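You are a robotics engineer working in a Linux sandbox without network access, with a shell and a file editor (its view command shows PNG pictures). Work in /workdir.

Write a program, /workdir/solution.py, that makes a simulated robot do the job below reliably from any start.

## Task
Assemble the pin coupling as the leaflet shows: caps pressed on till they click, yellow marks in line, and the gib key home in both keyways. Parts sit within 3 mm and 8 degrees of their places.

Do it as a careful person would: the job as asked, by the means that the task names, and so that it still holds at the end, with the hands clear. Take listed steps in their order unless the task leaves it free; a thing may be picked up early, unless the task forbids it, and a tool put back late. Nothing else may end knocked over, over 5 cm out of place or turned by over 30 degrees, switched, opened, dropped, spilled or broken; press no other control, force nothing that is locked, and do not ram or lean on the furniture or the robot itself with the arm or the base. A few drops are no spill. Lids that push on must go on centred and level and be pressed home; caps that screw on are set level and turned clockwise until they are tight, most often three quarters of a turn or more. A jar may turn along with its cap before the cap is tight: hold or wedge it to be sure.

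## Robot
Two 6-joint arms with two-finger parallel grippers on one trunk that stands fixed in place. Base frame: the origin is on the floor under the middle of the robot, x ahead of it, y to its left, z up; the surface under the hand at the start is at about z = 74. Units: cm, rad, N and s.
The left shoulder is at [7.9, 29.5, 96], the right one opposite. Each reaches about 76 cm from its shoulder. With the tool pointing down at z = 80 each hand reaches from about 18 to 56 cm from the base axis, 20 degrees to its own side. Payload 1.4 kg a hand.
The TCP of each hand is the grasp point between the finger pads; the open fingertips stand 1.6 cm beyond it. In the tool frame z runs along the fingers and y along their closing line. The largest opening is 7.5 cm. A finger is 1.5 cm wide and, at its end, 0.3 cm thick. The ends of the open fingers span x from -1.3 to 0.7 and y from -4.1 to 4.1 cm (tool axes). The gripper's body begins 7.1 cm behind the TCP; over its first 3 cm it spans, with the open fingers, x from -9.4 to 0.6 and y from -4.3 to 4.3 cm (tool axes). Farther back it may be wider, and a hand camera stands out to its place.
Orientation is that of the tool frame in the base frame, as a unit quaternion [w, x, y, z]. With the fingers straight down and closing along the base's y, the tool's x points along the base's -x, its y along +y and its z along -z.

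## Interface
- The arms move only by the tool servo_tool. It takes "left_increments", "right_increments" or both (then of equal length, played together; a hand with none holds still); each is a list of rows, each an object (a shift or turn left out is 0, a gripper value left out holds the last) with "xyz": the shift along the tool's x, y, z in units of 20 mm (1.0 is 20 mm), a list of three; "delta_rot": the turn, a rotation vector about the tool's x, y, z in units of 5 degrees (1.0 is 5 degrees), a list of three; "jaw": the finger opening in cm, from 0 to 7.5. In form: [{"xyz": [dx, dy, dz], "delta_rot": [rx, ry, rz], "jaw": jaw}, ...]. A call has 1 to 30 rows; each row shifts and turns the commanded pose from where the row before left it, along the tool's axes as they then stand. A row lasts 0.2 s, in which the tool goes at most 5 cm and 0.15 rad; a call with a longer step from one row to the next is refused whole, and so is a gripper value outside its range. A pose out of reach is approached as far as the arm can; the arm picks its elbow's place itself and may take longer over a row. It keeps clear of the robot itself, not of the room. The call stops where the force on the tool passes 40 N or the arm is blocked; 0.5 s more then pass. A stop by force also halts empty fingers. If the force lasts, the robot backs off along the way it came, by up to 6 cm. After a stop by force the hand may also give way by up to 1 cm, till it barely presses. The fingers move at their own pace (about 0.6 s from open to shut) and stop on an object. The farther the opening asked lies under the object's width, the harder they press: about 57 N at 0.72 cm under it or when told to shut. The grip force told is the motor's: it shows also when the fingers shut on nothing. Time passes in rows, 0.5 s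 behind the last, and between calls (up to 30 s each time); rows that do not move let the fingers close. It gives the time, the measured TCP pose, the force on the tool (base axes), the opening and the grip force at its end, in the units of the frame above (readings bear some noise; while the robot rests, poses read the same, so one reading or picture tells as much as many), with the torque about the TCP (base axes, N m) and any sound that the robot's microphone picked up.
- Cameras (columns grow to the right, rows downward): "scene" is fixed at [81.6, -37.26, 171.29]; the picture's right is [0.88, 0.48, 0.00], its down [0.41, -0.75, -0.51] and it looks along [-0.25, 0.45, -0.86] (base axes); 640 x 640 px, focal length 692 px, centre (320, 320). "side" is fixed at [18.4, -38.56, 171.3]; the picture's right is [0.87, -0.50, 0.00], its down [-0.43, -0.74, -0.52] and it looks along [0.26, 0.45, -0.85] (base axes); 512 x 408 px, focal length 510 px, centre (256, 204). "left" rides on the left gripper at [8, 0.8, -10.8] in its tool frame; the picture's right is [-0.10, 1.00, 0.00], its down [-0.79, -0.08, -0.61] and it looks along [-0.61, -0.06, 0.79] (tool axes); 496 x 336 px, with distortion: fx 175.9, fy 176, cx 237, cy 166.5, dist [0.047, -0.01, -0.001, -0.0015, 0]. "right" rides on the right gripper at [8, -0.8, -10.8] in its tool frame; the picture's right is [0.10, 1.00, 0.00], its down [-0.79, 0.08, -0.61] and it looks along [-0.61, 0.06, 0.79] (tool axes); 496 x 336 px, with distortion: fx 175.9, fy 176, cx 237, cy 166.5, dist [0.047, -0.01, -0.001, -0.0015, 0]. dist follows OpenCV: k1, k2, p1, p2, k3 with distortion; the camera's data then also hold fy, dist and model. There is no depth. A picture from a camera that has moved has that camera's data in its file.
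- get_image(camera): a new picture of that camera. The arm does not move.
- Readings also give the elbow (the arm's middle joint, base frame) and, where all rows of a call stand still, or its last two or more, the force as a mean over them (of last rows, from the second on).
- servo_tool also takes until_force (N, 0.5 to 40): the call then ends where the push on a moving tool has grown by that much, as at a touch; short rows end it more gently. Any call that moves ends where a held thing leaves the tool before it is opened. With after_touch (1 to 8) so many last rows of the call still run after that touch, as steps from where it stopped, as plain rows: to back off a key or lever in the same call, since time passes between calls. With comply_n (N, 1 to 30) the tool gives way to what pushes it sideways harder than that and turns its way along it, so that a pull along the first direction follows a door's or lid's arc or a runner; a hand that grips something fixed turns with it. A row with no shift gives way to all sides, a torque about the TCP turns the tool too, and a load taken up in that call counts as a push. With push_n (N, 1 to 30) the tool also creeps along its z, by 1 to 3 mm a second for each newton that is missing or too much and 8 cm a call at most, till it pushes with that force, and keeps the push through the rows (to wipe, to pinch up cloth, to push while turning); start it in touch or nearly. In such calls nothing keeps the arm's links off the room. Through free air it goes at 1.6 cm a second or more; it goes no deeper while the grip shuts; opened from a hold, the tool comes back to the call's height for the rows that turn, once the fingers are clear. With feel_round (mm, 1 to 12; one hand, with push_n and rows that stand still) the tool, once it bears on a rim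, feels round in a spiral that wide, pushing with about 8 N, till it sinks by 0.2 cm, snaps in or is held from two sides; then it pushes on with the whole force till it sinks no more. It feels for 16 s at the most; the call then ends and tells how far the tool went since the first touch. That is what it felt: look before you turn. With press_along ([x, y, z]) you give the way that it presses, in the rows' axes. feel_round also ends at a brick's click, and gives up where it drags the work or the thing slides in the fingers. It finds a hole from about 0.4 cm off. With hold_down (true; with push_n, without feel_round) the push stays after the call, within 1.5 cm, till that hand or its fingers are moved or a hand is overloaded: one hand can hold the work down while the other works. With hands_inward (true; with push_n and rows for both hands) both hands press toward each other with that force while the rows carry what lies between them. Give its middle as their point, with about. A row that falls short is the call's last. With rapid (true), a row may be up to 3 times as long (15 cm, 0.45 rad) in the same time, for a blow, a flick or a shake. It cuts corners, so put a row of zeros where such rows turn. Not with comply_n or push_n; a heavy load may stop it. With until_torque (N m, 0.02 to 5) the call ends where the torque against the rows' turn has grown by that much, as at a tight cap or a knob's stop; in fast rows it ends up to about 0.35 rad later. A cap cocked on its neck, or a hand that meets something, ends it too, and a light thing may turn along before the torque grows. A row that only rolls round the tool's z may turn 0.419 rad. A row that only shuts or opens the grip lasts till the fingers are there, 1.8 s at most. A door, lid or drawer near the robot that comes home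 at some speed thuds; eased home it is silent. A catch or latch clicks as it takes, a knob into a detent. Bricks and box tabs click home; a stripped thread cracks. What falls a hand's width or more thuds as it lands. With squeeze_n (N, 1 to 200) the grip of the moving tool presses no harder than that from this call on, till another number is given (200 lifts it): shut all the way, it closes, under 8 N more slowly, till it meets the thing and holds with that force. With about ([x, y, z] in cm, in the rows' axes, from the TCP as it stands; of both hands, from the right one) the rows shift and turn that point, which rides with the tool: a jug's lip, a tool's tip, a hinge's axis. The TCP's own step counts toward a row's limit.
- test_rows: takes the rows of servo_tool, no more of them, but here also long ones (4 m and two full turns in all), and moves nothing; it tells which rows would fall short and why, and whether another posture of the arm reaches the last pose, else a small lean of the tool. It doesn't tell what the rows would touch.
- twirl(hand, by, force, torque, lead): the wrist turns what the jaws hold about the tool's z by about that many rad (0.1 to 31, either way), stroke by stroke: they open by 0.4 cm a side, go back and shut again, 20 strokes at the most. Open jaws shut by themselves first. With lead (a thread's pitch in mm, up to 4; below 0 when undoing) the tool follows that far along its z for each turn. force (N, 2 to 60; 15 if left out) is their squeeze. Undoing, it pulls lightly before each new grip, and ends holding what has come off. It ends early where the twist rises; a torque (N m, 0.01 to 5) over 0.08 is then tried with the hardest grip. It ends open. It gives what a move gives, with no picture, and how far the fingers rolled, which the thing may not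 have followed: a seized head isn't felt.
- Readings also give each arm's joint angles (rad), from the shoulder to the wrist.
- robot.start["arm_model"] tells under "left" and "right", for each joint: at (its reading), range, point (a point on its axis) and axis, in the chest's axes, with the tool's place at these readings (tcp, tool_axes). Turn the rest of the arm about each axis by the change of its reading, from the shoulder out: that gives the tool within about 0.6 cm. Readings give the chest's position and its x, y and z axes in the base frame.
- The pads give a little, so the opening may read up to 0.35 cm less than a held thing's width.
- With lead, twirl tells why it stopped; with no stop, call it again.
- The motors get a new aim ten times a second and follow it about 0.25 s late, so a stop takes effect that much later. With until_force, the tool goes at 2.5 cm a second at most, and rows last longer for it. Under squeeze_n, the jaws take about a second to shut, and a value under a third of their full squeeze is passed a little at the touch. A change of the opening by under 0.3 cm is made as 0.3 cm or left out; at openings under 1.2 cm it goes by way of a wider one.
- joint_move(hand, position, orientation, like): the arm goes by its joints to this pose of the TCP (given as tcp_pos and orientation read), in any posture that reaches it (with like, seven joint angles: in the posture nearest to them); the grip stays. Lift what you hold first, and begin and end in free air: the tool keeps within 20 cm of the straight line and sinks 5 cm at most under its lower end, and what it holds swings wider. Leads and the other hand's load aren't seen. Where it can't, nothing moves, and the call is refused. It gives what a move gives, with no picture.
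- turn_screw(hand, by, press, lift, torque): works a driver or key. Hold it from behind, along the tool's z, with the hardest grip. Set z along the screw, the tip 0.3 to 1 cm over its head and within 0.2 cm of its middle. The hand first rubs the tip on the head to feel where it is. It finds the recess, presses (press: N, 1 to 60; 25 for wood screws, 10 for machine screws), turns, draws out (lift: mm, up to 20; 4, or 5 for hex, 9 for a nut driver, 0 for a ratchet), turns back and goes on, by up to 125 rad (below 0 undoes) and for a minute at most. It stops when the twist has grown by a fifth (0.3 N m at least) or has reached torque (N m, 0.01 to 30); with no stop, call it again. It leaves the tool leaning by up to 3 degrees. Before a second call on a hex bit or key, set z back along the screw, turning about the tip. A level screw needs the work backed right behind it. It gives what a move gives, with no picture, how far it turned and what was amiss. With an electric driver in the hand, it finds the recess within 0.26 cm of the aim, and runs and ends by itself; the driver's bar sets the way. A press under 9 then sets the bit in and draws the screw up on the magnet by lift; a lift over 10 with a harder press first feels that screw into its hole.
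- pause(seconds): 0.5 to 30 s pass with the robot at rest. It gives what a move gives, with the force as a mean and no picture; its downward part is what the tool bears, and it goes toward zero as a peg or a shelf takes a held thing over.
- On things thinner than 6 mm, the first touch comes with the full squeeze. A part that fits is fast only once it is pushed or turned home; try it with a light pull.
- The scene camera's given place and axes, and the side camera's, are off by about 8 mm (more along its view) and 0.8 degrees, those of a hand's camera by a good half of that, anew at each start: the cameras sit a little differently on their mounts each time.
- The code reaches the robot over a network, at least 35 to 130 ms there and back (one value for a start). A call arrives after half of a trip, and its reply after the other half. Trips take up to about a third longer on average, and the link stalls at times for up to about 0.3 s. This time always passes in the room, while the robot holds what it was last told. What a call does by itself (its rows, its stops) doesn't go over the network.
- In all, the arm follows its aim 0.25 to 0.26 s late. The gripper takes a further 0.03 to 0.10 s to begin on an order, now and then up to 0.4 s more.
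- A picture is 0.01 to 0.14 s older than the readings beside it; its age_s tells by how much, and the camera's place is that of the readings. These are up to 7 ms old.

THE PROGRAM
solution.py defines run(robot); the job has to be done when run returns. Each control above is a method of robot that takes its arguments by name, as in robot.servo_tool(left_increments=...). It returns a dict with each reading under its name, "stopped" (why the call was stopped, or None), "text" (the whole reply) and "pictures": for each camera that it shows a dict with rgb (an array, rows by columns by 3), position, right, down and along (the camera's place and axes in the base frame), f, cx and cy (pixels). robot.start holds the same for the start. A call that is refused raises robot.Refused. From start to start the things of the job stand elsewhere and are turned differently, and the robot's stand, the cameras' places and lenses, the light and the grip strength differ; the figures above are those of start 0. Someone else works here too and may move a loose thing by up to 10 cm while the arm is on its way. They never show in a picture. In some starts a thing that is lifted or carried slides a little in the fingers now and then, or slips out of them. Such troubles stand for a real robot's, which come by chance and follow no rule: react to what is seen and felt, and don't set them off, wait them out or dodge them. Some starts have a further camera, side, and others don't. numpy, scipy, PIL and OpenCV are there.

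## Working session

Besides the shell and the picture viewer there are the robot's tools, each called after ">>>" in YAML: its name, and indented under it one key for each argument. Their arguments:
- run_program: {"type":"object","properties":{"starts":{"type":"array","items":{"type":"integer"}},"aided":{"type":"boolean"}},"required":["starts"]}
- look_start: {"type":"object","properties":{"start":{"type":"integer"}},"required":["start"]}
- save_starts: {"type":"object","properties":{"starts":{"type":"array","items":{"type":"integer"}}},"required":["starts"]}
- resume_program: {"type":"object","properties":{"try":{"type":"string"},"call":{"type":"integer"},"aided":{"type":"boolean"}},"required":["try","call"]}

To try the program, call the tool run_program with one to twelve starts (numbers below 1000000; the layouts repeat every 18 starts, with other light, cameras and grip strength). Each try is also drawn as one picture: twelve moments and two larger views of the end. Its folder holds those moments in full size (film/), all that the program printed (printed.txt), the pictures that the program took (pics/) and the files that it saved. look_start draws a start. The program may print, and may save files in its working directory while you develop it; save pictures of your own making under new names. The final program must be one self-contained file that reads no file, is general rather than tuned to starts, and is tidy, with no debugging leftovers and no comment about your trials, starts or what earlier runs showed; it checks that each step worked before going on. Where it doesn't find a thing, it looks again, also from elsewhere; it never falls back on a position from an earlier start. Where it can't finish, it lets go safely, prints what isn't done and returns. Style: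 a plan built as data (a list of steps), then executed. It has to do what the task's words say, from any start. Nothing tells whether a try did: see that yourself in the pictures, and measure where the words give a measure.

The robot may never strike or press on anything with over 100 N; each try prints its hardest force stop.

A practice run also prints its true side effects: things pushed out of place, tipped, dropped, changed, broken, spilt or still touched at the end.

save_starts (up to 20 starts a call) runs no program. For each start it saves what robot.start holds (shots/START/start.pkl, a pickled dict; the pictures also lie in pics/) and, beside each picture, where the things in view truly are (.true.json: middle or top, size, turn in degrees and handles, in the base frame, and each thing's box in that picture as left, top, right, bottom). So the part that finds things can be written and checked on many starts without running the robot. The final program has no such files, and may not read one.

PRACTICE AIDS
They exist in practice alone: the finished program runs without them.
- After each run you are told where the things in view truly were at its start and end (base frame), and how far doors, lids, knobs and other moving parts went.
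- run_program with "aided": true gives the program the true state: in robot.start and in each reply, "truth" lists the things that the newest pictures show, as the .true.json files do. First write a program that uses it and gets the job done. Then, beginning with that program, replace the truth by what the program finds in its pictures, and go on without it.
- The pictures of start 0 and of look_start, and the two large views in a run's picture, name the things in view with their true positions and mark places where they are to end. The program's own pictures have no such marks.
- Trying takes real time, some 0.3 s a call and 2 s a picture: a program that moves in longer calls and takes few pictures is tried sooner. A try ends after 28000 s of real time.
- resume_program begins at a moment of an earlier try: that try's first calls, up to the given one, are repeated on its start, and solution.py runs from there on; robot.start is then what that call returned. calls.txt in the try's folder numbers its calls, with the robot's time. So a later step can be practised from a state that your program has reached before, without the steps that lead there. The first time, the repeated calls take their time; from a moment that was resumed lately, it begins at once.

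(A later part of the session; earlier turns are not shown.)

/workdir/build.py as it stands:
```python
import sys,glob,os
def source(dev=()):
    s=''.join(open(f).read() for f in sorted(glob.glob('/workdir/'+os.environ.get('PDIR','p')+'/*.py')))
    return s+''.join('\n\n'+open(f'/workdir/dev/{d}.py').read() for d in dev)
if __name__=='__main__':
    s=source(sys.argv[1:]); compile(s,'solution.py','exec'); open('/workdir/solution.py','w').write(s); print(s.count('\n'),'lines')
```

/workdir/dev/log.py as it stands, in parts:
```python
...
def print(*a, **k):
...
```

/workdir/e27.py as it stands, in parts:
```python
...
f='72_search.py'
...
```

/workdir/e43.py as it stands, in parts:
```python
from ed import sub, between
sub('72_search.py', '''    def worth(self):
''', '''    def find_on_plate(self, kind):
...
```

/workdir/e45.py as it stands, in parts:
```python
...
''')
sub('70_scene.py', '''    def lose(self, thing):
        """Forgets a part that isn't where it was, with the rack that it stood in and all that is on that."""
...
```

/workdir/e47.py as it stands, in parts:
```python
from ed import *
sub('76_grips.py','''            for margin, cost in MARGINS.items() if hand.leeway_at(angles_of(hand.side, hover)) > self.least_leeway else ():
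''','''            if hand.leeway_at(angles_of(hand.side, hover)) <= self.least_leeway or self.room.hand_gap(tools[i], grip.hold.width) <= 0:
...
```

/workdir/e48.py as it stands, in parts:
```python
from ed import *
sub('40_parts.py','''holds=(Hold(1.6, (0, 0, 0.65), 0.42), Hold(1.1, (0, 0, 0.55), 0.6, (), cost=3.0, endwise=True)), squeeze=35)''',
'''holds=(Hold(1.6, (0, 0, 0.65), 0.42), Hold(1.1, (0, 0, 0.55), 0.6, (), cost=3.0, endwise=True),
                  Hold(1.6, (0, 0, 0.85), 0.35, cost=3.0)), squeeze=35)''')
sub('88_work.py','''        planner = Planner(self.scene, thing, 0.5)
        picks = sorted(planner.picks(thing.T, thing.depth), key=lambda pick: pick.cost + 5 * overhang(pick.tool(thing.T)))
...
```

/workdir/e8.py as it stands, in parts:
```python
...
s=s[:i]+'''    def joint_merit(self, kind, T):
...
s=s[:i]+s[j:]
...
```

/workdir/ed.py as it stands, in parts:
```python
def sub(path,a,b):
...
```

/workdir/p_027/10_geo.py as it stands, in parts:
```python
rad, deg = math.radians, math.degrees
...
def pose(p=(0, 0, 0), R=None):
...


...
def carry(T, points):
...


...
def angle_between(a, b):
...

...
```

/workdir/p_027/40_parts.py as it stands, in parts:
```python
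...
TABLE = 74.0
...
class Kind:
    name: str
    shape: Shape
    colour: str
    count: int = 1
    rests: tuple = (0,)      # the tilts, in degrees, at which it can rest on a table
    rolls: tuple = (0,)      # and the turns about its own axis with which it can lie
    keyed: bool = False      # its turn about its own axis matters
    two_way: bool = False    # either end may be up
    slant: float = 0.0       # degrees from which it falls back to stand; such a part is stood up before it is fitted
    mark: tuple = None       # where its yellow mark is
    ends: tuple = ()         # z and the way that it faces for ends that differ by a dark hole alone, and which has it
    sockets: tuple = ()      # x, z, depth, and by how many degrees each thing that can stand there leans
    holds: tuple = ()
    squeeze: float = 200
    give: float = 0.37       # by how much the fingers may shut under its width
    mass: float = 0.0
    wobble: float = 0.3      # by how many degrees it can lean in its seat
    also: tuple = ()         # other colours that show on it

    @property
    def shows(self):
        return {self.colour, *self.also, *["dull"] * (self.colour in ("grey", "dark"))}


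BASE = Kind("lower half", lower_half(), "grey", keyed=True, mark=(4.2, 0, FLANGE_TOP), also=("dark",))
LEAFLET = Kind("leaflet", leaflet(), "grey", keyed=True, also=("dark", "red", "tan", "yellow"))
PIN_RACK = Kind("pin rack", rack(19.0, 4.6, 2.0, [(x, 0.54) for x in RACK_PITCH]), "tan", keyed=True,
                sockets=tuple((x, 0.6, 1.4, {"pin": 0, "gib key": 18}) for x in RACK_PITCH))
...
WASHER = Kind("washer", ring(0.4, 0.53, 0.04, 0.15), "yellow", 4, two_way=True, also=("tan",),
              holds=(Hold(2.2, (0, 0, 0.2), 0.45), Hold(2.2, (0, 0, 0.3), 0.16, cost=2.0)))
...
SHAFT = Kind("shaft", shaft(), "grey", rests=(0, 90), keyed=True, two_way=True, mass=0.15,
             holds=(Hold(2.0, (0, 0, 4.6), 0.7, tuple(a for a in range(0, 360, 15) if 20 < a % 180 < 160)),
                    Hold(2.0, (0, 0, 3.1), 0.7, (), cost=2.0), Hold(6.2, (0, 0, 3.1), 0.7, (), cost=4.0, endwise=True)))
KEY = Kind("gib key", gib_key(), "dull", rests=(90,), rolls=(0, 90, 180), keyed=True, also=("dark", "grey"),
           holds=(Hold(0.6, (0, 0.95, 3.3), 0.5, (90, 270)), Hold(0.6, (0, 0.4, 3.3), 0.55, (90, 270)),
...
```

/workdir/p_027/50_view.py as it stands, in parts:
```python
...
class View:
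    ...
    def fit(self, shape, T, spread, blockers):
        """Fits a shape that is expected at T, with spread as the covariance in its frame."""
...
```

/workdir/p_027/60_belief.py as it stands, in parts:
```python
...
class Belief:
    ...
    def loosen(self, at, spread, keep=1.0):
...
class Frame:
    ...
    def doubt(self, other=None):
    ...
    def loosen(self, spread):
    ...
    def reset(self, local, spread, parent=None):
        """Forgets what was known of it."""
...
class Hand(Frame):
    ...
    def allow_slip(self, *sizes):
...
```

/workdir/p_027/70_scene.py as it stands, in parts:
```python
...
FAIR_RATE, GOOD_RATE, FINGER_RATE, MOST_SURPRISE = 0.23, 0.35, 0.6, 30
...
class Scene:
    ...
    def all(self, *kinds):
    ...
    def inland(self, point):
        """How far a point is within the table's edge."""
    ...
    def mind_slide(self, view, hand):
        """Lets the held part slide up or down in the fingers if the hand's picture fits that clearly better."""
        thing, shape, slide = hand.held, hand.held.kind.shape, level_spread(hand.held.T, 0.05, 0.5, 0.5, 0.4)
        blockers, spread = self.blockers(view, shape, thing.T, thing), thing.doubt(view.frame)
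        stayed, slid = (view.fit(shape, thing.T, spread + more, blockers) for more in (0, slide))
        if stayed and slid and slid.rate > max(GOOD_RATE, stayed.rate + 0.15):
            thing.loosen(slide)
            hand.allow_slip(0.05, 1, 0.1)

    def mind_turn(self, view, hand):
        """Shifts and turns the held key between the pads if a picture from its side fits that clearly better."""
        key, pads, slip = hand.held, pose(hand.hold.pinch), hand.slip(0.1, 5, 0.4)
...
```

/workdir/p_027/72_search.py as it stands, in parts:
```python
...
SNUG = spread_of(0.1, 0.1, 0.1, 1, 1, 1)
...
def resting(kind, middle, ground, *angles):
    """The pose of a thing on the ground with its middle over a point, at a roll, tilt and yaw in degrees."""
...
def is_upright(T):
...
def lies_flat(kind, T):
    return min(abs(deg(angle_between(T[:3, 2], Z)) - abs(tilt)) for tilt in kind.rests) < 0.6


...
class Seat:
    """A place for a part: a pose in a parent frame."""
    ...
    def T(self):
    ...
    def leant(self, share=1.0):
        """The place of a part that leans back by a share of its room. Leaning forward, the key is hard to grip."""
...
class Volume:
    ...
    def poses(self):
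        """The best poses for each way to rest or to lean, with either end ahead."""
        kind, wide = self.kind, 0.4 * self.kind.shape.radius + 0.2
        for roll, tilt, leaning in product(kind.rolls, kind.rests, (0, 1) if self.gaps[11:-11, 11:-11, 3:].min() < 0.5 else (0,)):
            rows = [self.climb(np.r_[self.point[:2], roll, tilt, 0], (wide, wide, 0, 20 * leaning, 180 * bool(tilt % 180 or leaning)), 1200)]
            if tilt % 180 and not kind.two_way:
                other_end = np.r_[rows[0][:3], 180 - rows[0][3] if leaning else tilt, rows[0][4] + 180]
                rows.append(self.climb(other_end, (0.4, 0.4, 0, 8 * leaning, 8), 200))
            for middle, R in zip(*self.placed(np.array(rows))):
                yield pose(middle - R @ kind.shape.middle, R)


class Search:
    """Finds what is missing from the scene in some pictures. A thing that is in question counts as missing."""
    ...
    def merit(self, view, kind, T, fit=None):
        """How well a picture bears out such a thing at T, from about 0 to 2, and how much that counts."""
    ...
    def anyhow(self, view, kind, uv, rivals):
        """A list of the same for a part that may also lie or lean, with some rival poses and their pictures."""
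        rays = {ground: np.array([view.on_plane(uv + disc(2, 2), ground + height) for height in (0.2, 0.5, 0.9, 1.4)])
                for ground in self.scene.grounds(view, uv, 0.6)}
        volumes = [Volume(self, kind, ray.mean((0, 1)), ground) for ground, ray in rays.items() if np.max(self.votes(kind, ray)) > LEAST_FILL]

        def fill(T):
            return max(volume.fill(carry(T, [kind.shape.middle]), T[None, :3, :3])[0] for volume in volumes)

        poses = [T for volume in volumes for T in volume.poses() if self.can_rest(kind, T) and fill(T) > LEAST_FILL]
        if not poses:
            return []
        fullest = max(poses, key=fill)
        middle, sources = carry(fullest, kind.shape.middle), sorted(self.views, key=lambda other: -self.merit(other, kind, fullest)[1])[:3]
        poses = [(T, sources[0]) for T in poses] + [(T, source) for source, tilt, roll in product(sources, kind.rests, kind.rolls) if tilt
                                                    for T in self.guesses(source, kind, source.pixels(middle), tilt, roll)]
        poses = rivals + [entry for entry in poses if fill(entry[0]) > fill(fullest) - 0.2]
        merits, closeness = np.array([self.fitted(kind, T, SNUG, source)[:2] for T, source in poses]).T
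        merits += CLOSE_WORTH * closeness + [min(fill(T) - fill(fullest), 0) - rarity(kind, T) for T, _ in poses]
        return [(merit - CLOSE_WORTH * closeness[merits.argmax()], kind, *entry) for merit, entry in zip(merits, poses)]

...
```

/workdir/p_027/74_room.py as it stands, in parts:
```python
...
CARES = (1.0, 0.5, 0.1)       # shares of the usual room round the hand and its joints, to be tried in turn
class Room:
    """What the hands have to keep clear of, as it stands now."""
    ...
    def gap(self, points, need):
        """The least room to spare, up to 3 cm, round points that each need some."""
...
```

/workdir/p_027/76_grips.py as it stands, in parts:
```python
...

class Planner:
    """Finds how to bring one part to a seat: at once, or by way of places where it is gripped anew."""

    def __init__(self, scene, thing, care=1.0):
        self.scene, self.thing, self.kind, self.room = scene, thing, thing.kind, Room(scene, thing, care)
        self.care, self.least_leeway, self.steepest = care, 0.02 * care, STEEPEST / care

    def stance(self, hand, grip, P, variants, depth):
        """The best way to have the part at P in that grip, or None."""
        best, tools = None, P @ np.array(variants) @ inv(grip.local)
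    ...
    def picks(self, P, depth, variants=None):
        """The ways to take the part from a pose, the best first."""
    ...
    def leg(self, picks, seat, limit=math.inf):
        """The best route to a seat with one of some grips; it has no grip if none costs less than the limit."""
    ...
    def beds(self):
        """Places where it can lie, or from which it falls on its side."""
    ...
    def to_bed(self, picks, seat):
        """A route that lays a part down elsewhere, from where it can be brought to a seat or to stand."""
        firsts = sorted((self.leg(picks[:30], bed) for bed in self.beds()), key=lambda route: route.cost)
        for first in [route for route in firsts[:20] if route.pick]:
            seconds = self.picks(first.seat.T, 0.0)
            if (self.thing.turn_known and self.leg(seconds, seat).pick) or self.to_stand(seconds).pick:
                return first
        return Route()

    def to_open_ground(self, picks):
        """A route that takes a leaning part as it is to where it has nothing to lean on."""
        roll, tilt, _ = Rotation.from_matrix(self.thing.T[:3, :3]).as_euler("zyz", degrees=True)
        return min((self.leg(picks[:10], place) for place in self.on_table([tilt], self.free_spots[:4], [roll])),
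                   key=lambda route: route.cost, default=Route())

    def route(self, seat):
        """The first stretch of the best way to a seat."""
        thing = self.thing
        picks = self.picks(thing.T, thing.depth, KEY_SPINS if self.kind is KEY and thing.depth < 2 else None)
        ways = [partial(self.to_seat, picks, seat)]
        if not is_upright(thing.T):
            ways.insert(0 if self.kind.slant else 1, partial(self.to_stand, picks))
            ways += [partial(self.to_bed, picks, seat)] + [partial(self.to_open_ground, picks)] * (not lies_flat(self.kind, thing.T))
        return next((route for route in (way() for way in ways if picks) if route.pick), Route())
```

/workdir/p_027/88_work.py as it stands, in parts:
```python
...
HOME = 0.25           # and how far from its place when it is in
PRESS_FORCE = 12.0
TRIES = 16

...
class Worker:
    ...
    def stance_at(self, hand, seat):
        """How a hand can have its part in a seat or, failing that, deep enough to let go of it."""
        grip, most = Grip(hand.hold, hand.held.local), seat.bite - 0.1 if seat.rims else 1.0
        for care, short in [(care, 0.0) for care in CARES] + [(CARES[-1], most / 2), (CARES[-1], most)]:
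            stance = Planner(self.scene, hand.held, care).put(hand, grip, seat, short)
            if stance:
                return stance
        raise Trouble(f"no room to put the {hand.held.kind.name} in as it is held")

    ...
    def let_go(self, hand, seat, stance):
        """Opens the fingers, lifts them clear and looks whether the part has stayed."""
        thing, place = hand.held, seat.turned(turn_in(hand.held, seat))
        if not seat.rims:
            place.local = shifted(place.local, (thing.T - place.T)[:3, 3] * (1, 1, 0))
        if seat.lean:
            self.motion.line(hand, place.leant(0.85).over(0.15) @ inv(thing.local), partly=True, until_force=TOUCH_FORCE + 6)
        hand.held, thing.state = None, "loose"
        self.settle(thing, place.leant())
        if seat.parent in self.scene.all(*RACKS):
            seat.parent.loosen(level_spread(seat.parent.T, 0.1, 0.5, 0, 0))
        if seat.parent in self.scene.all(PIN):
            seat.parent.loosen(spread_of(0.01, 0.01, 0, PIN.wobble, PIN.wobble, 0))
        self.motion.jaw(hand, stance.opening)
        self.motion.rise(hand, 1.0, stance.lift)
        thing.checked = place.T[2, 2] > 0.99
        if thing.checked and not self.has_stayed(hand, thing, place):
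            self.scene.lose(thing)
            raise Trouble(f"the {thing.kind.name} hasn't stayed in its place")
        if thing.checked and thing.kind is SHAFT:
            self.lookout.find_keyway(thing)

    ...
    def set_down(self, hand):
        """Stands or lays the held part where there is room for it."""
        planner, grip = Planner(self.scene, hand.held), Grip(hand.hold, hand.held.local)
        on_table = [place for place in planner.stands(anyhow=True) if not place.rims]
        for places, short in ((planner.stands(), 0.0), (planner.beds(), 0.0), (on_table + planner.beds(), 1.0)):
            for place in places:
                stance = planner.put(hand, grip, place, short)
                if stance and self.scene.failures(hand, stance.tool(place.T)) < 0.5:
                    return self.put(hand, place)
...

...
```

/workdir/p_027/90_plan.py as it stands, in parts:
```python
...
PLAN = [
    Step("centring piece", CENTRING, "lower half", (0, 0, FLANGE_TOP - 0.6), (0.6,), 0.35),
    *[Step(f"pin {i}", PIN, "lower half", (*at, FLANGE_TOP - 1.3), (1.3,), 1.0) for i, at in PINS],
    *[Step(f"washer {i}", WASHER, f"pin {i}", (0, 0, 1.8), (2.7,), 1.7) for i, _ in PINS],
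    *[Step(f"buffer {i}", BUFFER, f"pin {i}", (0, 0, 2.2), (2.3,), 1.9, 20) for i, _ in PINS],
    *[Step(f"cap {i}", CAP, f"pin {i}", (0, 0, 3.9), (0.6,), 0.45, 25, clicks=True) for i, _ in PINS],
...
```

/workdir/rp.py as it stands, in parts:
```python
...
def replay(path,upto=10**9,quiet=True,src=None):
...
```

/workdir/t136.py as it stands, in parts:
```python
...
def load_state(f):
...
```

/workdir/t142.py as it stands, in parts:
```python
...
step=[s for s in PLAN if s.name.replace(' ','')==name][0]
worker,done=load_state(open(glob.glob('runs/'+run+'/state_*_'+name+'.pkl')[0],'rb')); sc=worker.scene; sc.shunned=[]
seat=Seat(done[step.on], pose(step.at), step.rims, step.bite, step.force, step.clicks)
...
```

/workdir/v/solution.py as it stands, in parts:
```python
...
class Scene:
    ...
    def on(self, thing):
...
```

```bash
cd /workdir && cat > e49.py <<'E'
from ed import *
sub('40_parts.py','''    keyed: bool = False      # its turn about its own axis matters
''','''    perches: tuple = ()      # further pairs of such a turn and a tilt with which it may stay after a fall
    keyed: bool = False      # its turn about its own axis matters
''')
sub('40_parts.py','''        return {self.colour, *self.also, *["dull"] * (self.colour in ("grey", "dark"))}
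''','''        return {self.colour, *self.also, *["dull"] * (self.colour in ("grey", "dark"))}

    @property
    def ways_to_rest(self):
        return [*product(self.rolls, self.rests), *self.perches]
''')
sub('40_parts.py','rolls=(0, 90, 180), keyed=True, also','rolls=(0, 90, 180), perches=((270, 72.3),), keyed=True, also')
sub('72_search.py','for tilt in kind.rests) < 0.6','for _, tilt in kind.ways_to_rest) < 0.6')
sub('72_search.py','for roll, tilt, leaning in product(kind.rolls, kind.rests, (0, 1)','for (roll, tilt), leaning in product(kind.ways_to_rest, (0, 1)')
sub('72_search.py','for source, tilt, roll in product(sources, kind.rests, kind.rolls) if tilt','for source, (roll, tilt) in product(sources, kind.ways_to_rest) if tilt')
sub('70_scene.py','''        if stayed and slid and slid.rate > max(GOOD_RATE, stayed.rate + 0.15):
            thing.loosen(slide)
            hand.allow_slip(0.05, 1, 0.1)
''','''        if stayed and slid and slid.rate > max(GOOD_RATE, stayed.rate + 0.15):
            before, after = (Search(self, [view], thing).merit(view, thing.kind, fit.T, fit)[0] for fit in (stayed, slid))
            if after > before:
                thing.loosen(slide)
                hand.allow_slip(0.05, 1, 0.1)
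''')
sub('76_grips.py','''class Planner:
''','''def varied(picks):
    """The best of some ways to take a part for each hand, hold and slant of the part in the fingers."""
    sorts = {}
    for pick in picks:
        sorts.setdefault((pick.hand, pick.grip.hold, *np.round(5 * pick.grip.local[:3, 2])), pick)
    return list(sorts.values())


class Planner:
''')
sub('76_grips.py','''        firsts = sorted((self.leg(picks[:30], bed) for bed in self.beds()), key=lambda route: route.cost)
''','''        picks = varied(picks)[:60]
        firsts = sorted((self.leg(picks, bed) for bed in self.beds()), key=lambda route: route.cost)
''')
sub('88_work.py','''        thing.checked = place.T[2, 2] > 0.99
''','''        thing.checked = place.T[2, 2] > 0.99 and (bool(place.rims) or 0 in thing.kind.rests)
''')
sub('88_work.py','seat.bite - 0.1 if seat.rims else 1.0','seat.bite - 0.1 if seat.rims else LONGEST_FALL')
sub('88_work.py','''(on_table + planner.beds(), 1.0)):''','''(on_table + planner.beds(), LONGEST_FALL)):''')
sub('88_work.py','''PRESS_FORCE = 12.0
''','''LONGEST_FALL = 2.0    # of a part that is put on the table with the fingertips under it
PRESS_FORCE = 12.0
''')
E
python3 e49.py && python3 -W ignore t142.py 027_start178 cap4 2>&1 | tail -6 | cut -c1-200
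cat > t144.py <<'E'
"t144 RUN...: slides of a run, with merits"
import sys,rp,numpy as np
for run in sys.argv[1:]:
    ns=rp.replay('runs/'+run); S=ns['Scene']; old=S.mind_slide
    def ms(self,view,hand):
        thing,shape,slide=hand.held,hand.held.kind.shape,ns['level_spread'](hand.held.T,0.05,0.5,0.5,0.4)
        blockers,spread=self.blockers(view,shape,thing.T,thing),thing.doubt(view.frame)
        stayed,slid=(view.fit(shape,thing.T,spread+more,blockers) for more in (0,slide))
        if stayed and slid and slid.rate>max(0.35,stayed.rate+0.15):
            m=[ns['Search'](self,[view],thing).merit(view,thing.kind,f.T,f)[0] for f in (stayed,slid)]
            print(run,ns['ROBOT'].n,thing.kind.name,'rates %.2f %.2f'%(stayed.rate,slid.rate),'merits %.2f %.2f'%tuple(m),((slid.T-thing.T)[:3,3]*10).round(1),flush=True)
            thing.loosen(slide); hand.allow_slip(0.05,1,0.1)
    S.mind_slide=ms; ns['go'](); print(run,'end',ns['ROBOT'].n,flush=True)
E
(python3 -W ignore t144.py 027_start179 027_start173 027_start176 027_start182 > v/slides1.txt 2>&1 &)
```

```text
1.0 235 grips 336 [('right', 'tilt 15 head 21', np.float64(1.1)), ('right', 'tilt 15 head 7', np.float64(1.1)), ('right', 'tilt 15 head 37', np.float64(1.1)), ('right', 'tilt 15 head -9', np.float64(1
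  firsts 0 route 4.554065518314929 9.6
0.5 238 grips 336 [('right', 'tilt 15 head 21', np.float64(0.9)), ('right', 'tilt 15 head 7', np.float64(0.9)), ('right', 'tilt 15 head 37', np.float64(0.9)), ('right', 'tilt 15 head -9', np.float64(0
  firsts 0 route 4.074065518314929 7.7
0.1 266 grips 336 [('right', 'tilt 15 head 21', np.float64(0.7)), ('right', 'tilt 15 head 7', np.float64(0.7)), ('right', 'tilt 15 head 37', np.float64(0.7)), ('right', 'tilt 15 head -9', np.float64(0
  firsts 0 route 3.6900655183149293 6.8
```

```bash
cd /workdir && cat > t145.py <<'E'
"t145 RUN STEP N seed: chains of routes for parts fallen at random"
import sys,rp,glob,time
from off import np,source
run,names,N,seed=sys.argv[1],sys.argv[2].split(','),int(sys.argv[3]),int(sys.argv[4])
ns=rp.replay('runs/'+run,10**9,quiet=False,src=source(['rec','log']))
ns['DEV']['robot']=ns['ROBOT']; globals().update({k:v for k,v in ns.items() if not k.startswith('__') and k not in('run',)})
rng=np.random.default_rng(seed)
for name in names:
    step=[s for s in PLAN if s.name.replace(' ','')==name][0]
    worker,done=load_state(open(glob.glob('runs/'+run+'/state_*_'+name+'.pkl')[0],'rb')); sc=worker.scene; sc.shunned=[]
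    seat=Seat(done[step.on], pose(step.at), step.rims, step.bite, step.force, step.clicks); kind=step.kind
    t=[t for t in sc.all(kind) if t.state=='loose'][0]; base=sc.all(BASE)[0].T[:3,3]
    for roll,tilt in kind.ways_to_rest:
        if tilt==0 and kind is not WASHER: continue
        for i in range(N):
            while True:
                p=base+np.r_[rng.uniform(-20,14),rng.uniform(-26,26),0]; yaw=rng.uniform(0,360); T=resting(kind,p,TABLE,roll,tilt,yaw)
                if Room(sc,t).gap(carry(T,kind.shape.core)+0.5*Z,0.0)>0.1 and sc.inland(p)>2: break
            t.reset(T,SNUG); t.depth=0; t.turn_known=kind is not SHAFT; txt=[]; t0=time.time(); ok=False
            for leg in range(6):
                if kind is SHAFT and is_upright(t.T): t.turn_known=True
                for care in CARES:
                    r=Planner(sc,t,care).route(seat)
                    if r.pick: break
                if not r.pick: txt.append('NONE'); break
                P=r.seat.leant().T; tl=deg(angle_between(P[:3,2],Z))
                txt.append('%s%.1f/%s%d>%s%d'%(r.pick.hand.name[0],care,'h',kind.holds.index(r.pick.grip.hold),'seat' if r.seat is seat else 'rack' if r.seat.rims else 'table',round(tl)))
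                if r.seat is seat: ok=True; break
                if not r.seat.rims and not lies_flat(kind,P):
                    ro,_,ya=Rotation.from_matrix(P[:3,:3]).as_euler('zyz',degrees=True)
                    P=resting(kind,carry(P,kind.shape.middle),TABLE,ro,90 if tl>60 else 0,ya)
                t.reset(P,SNUG); t.depth=r.seat.depth
            print('OK ' if ok else 'BAD',name,(roll,tilt),p[:2].round(),round(yaw),' '.join(txt),'%.0fs'%(time.time()-t0),flush=True)
E
(python3 -W ignore t145.py 027_start173 cap1,gibkey,pin1,buffer1,shaft,centringpiece,washer1 5 1 > v/chains1.txt 2>&1 &) ; python3 -W ignore t141.py 027_start178 state_576_cap4.pkl 576 && python3 build.py rec state log && tail -c 30 dev/state.py; sleep 100; cat v/chains1.txt v/slides1.txt
```

```text
ended 577 cap 3
3039 lines
xxb968vL/AzsWvDQ='
STEPS = 17
OK  cap1 (0, 90) [43. 17.] 52 l1.0/h1>table90 l1.0/h0>table29 r1.0/h0>seat0 8s
OK  cap1 (0, 90) [ 54. -11.] 198 r1.0/h2>table29 r1.0/h0>seat0 1s
OK  cap1 (0, 90) [27.  7.] 194 l1.0/h0>table104 l1.0/h0>table29 r1.0/h0>seat0 16s
OK  cap1 (0, 90) [37.  8.] 109 l1.0/h0>table29 r1.0/h0>seat0 2s
OK  cap1 (0, 90) [ 41. -26.] 145 r1.0/h0>table29 r1.0/h0>seat0 2s
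OK  cap1 (0, 180) [ 33. -19.] 270 l1.0/h0>table104 l1.0/h0>table29 r1.0/h0>seat0 10s
OK  cap1 (0, 180) [35. -7.] 353 l1.0/h0>table104 l1.0/h0>table29 r1.0/h0>seat0 11s
OK  cap1 (0, 180) [ 35. -24.] 349 r1.0/h0>table104 r1.0/h0>table29 r1.0/h0>seat0 12s
OK  cap1 (0, 180) [ 43. -27.] 224 r1.0/h0>table104 r1.0/h0>table29 r1.0/h0>seat0 10s
OK  cap1 (0, 180) [27. -5.] 165 l1.0/h0>table104 l1.0/h0>table29 r1.0/h0>seat0 11s
OK  gibkey (0, 90) [28.  1.] 307 r1.0/h2>rack19 r1.0/h0>seat1 1s
OK  gibkey (0, 90) [ 46. -19.] 302 r1.0/h2>rack19 r1.0/h0>seat1 1s
OK  gibkey (0, 90) [ 52. -23.] 289 r1.0/h2>rack19 r1.0/h0>seat1 1s
OK  gibkey (0, 90) [ 32. -28.] 308 r1.0/h2>rack19 r1.0/h0>seat1 1s
OK  gibkey (0, 90) [ 35. -32.] 232 r1.0/h2>rack19 r1.0/h0>seat1 1s
BAD gibkey (90, 90) [50. 11.] 101 NONE 1s
OK  gibkey (90, 90) [33.  1.] 290 r1.0/h0>seat1 1s
OK  gibkey (90, 90) [ 58. -25.] 174 r1.0/h0>seat1 0s
OK  gibkey (90, 90) [ 56. -11.] 212 r1.0/h0>seat1 1s
OK  gibkey (90, 90) [26.  2.] 331 r1.0/h0>seat1 1s
OK  gibkey (180, 90) [34.  7.] 76 l1.0/h2>table90 l1.0/h2>rack17 r1.0/h0>seat1 5s
OK  gibkey (180, 90) [ 54. -29.] 297 r1.0/h2>table90 r1.0/h2>rack17 r1.0/h0>seat1 4s
OK  gibkey (180, 90) [ 31. -13.] 114 l1.0/h2>rack17 r1.0/h0>seat1 1s
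OK  gibkey (180, 90) [ 49. -23.] 143 r1.0/h2>rack17 r1.0/h0>seat1 1s
OK  gibkey (180, 90) [ 26. -19.] 152 r1.0/h2>table90 r1.0/h2>rack17 r1.0/h0>seat1 3s
OK  gibkey (270, 72.3) [29.  0.] 137 l1.0/h1>rack18 r1.0/h0>seat1 1s
OK  gibkey (270, 72.3) [50.  1.] 155 l1.0/h1>rack18 r1.0/h0>seat1 1s
OK  gibkey (270, 72.3) [55.  0.] 292 r1.0/h1>rack18 r1.0/h0>seat1 1s
OK  gibkey (270, 72.3) [37. -4.] 71 l1.0/h1>rack18 r1.0/h0>seat1 2s
BAD gibkey (270, 72.3) [ 60. -20.] 92 NONE 3s
OK  pin1 (0, 98.5) [ 28. -19.] 275 r1.0/h1>seat0 1s
OK  pin1 (0, 98.5) [ 49. -26.] 135 r1.0/h1>seat0 1s
OK  pin1 (0, 98.5) [40.  2.] 164 r1.0/h3>table98 l1.0/h1>seat0 5s
OK  pin1 (0, 98.5) [38. -9.] 132 l1.0/h1>seat0 1s
027_start179 509 cap rates 0.46 0.61 merits 1.47 0.77 [ 0.1 -0.  11. ]
027_start179 end 519
```

>>> resume_program:
  try: "027_start178"
  call: 576

```text
start 178: the program ran to its end; ended at 817 s after 127 calls; force stops 0; side effects: none; picture: runs/028_start178/film.png
truly, at the start (base frame, cm): drive pin middle [60.3, 24.1, 76.2], turned 174.0 degrees; brass pin washer middle [41.9, 36.3, 76.2], turned -89.0 degrees; rubber buffer middle [38.0, -8.6, 74.8], turned -106.0 degrees; drive pin middle [55.5, 8.9, 76.2], turned -114.0 degrees; brass pin washer middle [42.0, 31.5, 76.2], turned -89.0 degrees; rubber buffer middle [50.8, -23.8, 74.8], turned -55.0 degrees; drive pin middle [27.3, 8.1, 76.2], turned -100.0 degrees; brass pin washer middle [42.0, 26.7, 76.2], turned -89.0 degrees; rubber buffer middle [33.8, 6.1, 74.8], turned 73.0 degrees; drive pin middle [43.6, -5.8, 76.2], turned -156.0 degrees; brass pin washer middle [42.1, 21.9, 76.2], turned -89.0 degrees; rubber buffer middle [35.1, -45.6, 74.8], turned 160.0 degrees; centring piece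 middle [60.6, 13.4, 75.1], turned -29.0 degrees; upper coupling half middle [57.2, -7.1, 75.7], turned -133.0 degrees; keywayed shaft middle [57.1, 44.9, 77.1], turned 53.0 degrees; gib key middle [50.3, 23.9, 76.5], turned -97.0 degrees
truly, at the end (base frame, cm): brass pin washer middle [43.6, 1.6, 79.9], turned -87.0 degrees; rubber buffer middle [48.4, 1.6, 80.9], turned -91.0 degrees; drive pin middle [48.4, 6.4, 80.2], turned -101.0 degrees; brass pin washer middle [43.5, 6.4, 79.9], turned -124.0 degrees; rubber buffer middle [43.5, 6.4, 80.9], turned -15.0 degrees; brass pin washer middle [48.4, 1.5, 79.9], turned -119.0 degrees; rubber buffer middle [48.4, 6.4, 80.9], turned 115.0 degrees; drive pin middle [48.4, 1.6, 80.2], turned -141.0 degrees; brass pin washer middle [48.4, 6.4, 79.9], turned -61.0 degrees; rubber buffer middle [43.6, 1.6, 80.9], turned -131.0 degrees; centring piece middle [46.0, 4.0, 79.7], turned -43.0 degrees; upper coupling half middle [57.2, -7.1, 75.7], turned -133.0 degrees; keywayed shaft middle [57.1, 44.9, 77.1], turned 53.0 degrees; gib key middle [50.3, 23.9, 76.5], turned -97.0 degrees; red retaining cap middle [48.4, 6.4, 82.3], turned 72.0 degrees; red retaining cap middle [48.4, 1.6, 82.3], turned -16.0 degrees
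```

```bash
cd /workdir; cat runs/028_start178/log.txt | cut -c1-200 | sed 's/ sig \[[^]]*\]//' | uniq | head -70; cat v/chains1.txt | tail -n +35; cat v/slides1.txt
```

```text
[0 628s] STEP cap 4
[0 628s] PICK cap [ 40.93 -19.45  75.11] lying right tilt 46 head 51 open 3.0 cost 1.9
[2 639s]   confirm [ 40.92 -19.37  75.11] rate/sur (0.8, 0.4)
[4 640s]   confirm [ 40.92 -19.37  75.12] rate/sur (0.82, 2.4)
[9 644s]    STOP {'until_force': 6.0} stopped in row 3 (right hand): force F [-1.5 -2.6  3.7] [] {'stopped in row 3 (right hand)': "the force on the tool changed by as much as was asked; the commanded
[10 645s]  picked w 1.51 grip err mm/deg [ 1.23 -0.68  0.12  0.1   0.19 -0.54]
[12 646s] PUT cap [ 28.   -13.47  75.03] () None
[14 651s]   obs off [-2.01  0.71 38.02] lean 1.0  low:0.81/2 cap:0.81/2
[15 654s]    STOP {'until_force': 8.0} stopped in row 15 (right hand): force F [ 0.2  0.9 -4. ] [] {'stopped in row 15 (right hand)': "the force on the tool changed by as much as was asked; the comman
[16 654s]   obs off [ 1.37 -2.86  6.32] lean 0.6  low:0.76/2 cap:0.80/1
[17 657s]    STOP {'until_force': 13.0} stopped in row 7 (right hand): force F [ 0.1  2.4 -2.4] [] {'stopped in row 7 (right hand)': "the force on the tool changed by as much as was asked; the command
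[18 657s]   obs off [2.   1.22 5.87] lean 2.0  low:0.77/2 cap:0.81/0
[18 657s]  insert -> True {'feel': False}
[27 677s]    forget cap [ 28.2  -13.34  75.03]
[27 677s]  INSPECTED None
[52 710s]  FOUND ('cap', array([ 36.77, -11.11,  74.82]), 'axis', array([ 0.27, -0.96,  0.  ]), 1.63, [0.77, 0.69, 0.77])
[52 710s] SEARCHED [('lower ', [46, 4], 1.7), ('upper ', [57, -8], 1.8), ('leafle', [69, 2], 1.7), ('pin ra', [33, 31], 1.9), ('washer', [42, 29], 2.0), ('key ra', [51, 30], 1.9), ('gib ke', [50, 24],
[58 726s]    forget cap [ 36.62 -10.58  74.82]
[58 726s]  INSPECTED ('cap', array([ 36.77, -11.15,  74.8 ]), 'axis', array([ 0.29, -0.96,  0.  ]), 1.71, [0.79, 0.78, 0.85])
[58 726s] PICK cap [ 36.61 -10.62  74.8 ] lying right tilt -15 head -73 open 3.0 cost 1.2
[60 735s]   confirm [ 36.6  -10.62  74.8 ] rate/sur (0.81, 0.2)
[62 736s]   confirm [ 36.6  -10.64  74.8 ] rate/sur (0.81, 0.3)
[67 741s]  picked w 1.51 grip err mm/deg [-0.79  0.   -1.    0.    0.03  0.33]
[69 742s] PUT cap [31.87 -0.23 74.38] () None
[71 749s]   obs off [-1.15  1.29 26.03] lean 0.3  low:0.81/1 cap:0.66/0
[72 752s]    STOP {'until_force': 8.0} stopped in row 12 (right hand): force F [-1.6  0.  -0.8] [] {'stopped in row 12 (right hand)': "the force on the tool changed by as much as was asked; the comman
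[73 752s]   obs off [ 1.12 -0.12  0.44] lean 1.4  low:0.83/2 cap:0.71/2
[73 752s]  insert -> True {'feel': False}
[82 771s]    forget cap [31.98 -0.24 74.38]
[82 771s]  INSPECTED ('cap', array([32.11, -0.38, 74.55]), 'axis', array([-0., -0.,  1.]), 1.9, [0.91, 0.96, 0.95])
[82 771s] PICK cap [32.11 -0.38 74.  ]  left tilt 25 head -45 open 3.0 cost 0.9
[85 779s]   confirm [32.13 -0.48 74.  ] rate/sur (0.91, 0.0)
[87 780s]   confirm [32.15 -0.49 73.99] rate/sur (0.84, 0.2)
[92 784s]  picked w 1.51 grip err mm/deg [ 0.05 -0.   -0.91 -0.   -0.24  0.13]
[94 786s] PUT cap [43.43  1.18 81.79] (0.6,) pin
[96 792s]   watch from [  7.39 -26.87   8.32] left tilt 24 head -45
[98 792s]   obs off [-0.02  5.21 24.61] lean 0.3  low:0.79/2 pin:0.66/1 cap:0.73/0 | low:0.71/2 pin:0.48/0 cap:0.24/8
[101 794s]   obs off [ 0.08 -2.01 15.04] lean 0.8  low:0.81/3 pin:0.68/1 cap:0.66/2 | low:0.71/1 pin:0.46/0 cap:0.46/1
[104 795s]   obs off [-0.35 -0.33 11.56] lean 1.0  low:0.80/1 pin:0.46/0 cap:0.75/1 | low:0.71/2 pin:0.44/0 cap:0.51/1
[105 797s]    STOP {'until_force': 8.0} stopped in row 6 (left hand): force F [-0.6  1.3 -0.2] [] {'stopped in row 6 (left hand)': "the force on the tool changed by as much as was asked; the commanded
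[107 797s]   obs off [ 0.42 -0.71  4.74] lean 1.6  low:0.81/1 pin:0.52/0 cap:0.68/0 | low:0.71/2 pin:0.45/0 cap:0.56/1
[107 797s]  insert -> False {'feel': False}
[109 800s]   watch from [  7.14 -26.68   8.53] left tilt 23 head -46
[111 800s]   obs off [ 0.59 -0.33 21.11] lean 0.5  low:0.81/0 pin:0.61/1 cap:0.68/2 | low:0.71/2 pin:0.52/0
[114 801s]   obs off [-0.5   0.33 11.96] lean 0.3  low:0.81/1 pin:0.53/0 cap:0.74/1 | low:0.70/2 pin:0.43/0 cap:0.47/1
[115 804s]    STOP {'until_force': 8.0} stopped in row 8 (left hand): force F [-0.6  2.1 -1.5] [] {'stopped in row 8 (left hand)': "the force on the tool changed by as much as was asked; the commanded
[117 804s]   obs off [ 0.96 -0.81  0.77] lean 1.1  low:0.80/1 pin:0.74/1 cap:0.72/1 | low:0.70/3 pin:0.63/0 cap:0.63/1
[117 804s]  insert -> True {'feel': True}
[118 806s]    STOP {'push_n': 25, 'press_along': [0.40336350958936074, 0.0020147239831282944, 0.9150376057949877]} None F [-5.1  5.4 20.6] [] {'heard': 'snap'}
[121 807s]   obs off [ 2.91 -3.18  1.32] lean 1.3  low:0.80/0 pin:0.39/3 cap:0.65/2 | low:0.70/2 pin:0.44/1 cap:0.55/1
[125 810s]   obs off [-0.14  0.19 -0.37] lean 0.0  low:0.79/1 cap:0.80/1 | low:0.69/2 pin:0.59/0 cap:0.68/3
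[125 810s]  judge 1.81 [1.85, 1.71] at [-0.23  0.03 -0.37] lean 0
OK  pin1 (0, 98.5) [ 29. -22.] 102 r1.0/h0>table99 l1.0/h1>seat0 5s
OK  buffer1 (0, 90) [ 36. -16.] 208 r1.0/h0>table29 r1.0/h0>seat1 3s
OK  buffer1 (0, 90) [ 42. -21.] 48 r1.0/h0>table29 r1.0/h0>seat1 3s
OK  buffer1 (0, 90) [43.  8.] 106 l1.0/h0>table29 r1.0/h0>seat1 3s
OK  buffer1 (0, 90) [ 54. -26.] 264 r1.0/h0>table29 r1.0/h0>seat1 3s
OK  buffer1 (0, 90) [ 32. -12.] 83 r1.0/h1>table90 r1.0/h0>table29 r1.0/h0>seat1 4s
OK  shaft (0, 90) [ 54. -12.] 351 r1.0/h1>table90 r1.0/h0>table0 r1.0/h0>seat0 5s
OK  shaft (0, 90) [47.  3.] 188 r1.0/h0>table0 r1.0/h0>seat0 4s
OK  shaft (0, 90) [ 36. -12.] 339 r1.0/h0>table0 r1.0/h0>seat0 3s
OK  shaft (0, 90) [42. 18.] 103 l1.0/h0>table0 r1.0/h0>seat0 2s
OK  shaft (0, 90) [ 56. -32.] 109 r1.0/h0>table0 r1.0/h0>seat0 3s
OK  centringpiece (0, 43) [38.  7.] 10 l1.0/h0>table15 r1.0/h0>seat0 3s
OK  centringpiece (0, 43) [ 41. -13.] 172 r0.5/h0>table15 r1.0/h0>seat0 2s
OK  centringpiece (0, 43) [ 30. -21.] 202 r1.0/h0>table15 r1.0/h0>seat0 2s
OK  centringpiece (0, 43) [39.  9.] 218 r1.0/h0>table15 r1.0/h0>seat0 6s
OK  centringpiece (0, 43) [55.  6.] 217 l1.0/h0>table15 r1.0/h0>seat0 3s
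OK  centringpiece (0, 90) [35.  8.] 90 r1.0/h0>table15 r1.0/h0>seat0 3s
OK  centringpiece (0, 90) [28. 18.] 194 l1.0/h0>table90 l1.0/h0>table15 r1.0/h0>seat0 4s
OK  centringpiece (0, 90) [52. -5.] 220 r1.0/h0>table90 r1.0/h0>table15 r1.0/h0>seat0 5s
OK  centringpiece (0, 90) [ 27. -23.] 243 r1.0/h0>table15 r1.0/h0>seat0 3s
OK  centringpiece (0, 90) [ 45. -24.] 343 r1.0/h0>table15 r1.0/h0>seat0 3s
OK  washer1 (0, 0) [31. -6.] 52 r1.0/h1>seat0 1s
OK  washer1 (0, 0) [ 50. -18.] 48 r1.0/h1>seat0 0s
OK  washer1 (0, 0) [ 27. -23.] 69 r1.0/h1>seat0 1s
OK  washer1 (0, 0) [ 30. -14.] 34 r1.0/h1>seat0 1s
OK  washer1 (0, 0) [ 46. -19.] 95 r1.0/h1>seat0 1s
027_start179 509 cap rates 0.46 0.61 merits 1.47 0.77 [ 0.1 -0.  11. ]
027_start179 end 519
027_start173 803 gib key rates 0.61 0.82 merits 1.58 1.78 [ 0.1 -0.1  3.6]
027_start173 977 gib key rates 0.33 0.59 merits 1.36 1.62 [-0.7 -1.   6.5]
027_start173 end 1429
027_start176 end 879
027_start182 322 buffer rates 0.07 0.63 merits 1.02 1.62 [ 0.6 -0.7  5.5]
027_start182 end 779
```

```bash
cd /workdir && cat > e50.py <<'E'
from ed import *
sub('76_grips.py','''            ways += [partial(self.to_bed, picks, seat)] + [partial(self.to_open_ground, picks)] * (not lies_flat(self.kind, thing.T))
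''','''            ways += [partial(self.to_bed, picks, seat), partial(self.to_open_ground, picks)]
''')
sub('76_grips.py','''"""A route that takes a leaning part as it is to where it has nothing to lean on."""''','''"""A route that takes a part as it is to where it is easy to reach and has nothing to lean on."""''')
E
python3 e50.py && timeout 100 python3 -W ignore t145.py 027_start173 gibkey 5 1 | grep -c OK; python3 build.py rec log snap && cp solution.py v/solution_029.py && rm -rf p_029 && cp -r p p_029 && timeout 120 python3 -W ignore t10.py 0 2>&1 | tail -3; pgrep -fa 't14[45]'
```

```text
19
3049 lines
0 cpu 16 sim 465 calls 278 pics 309 apart 5.7 []
```

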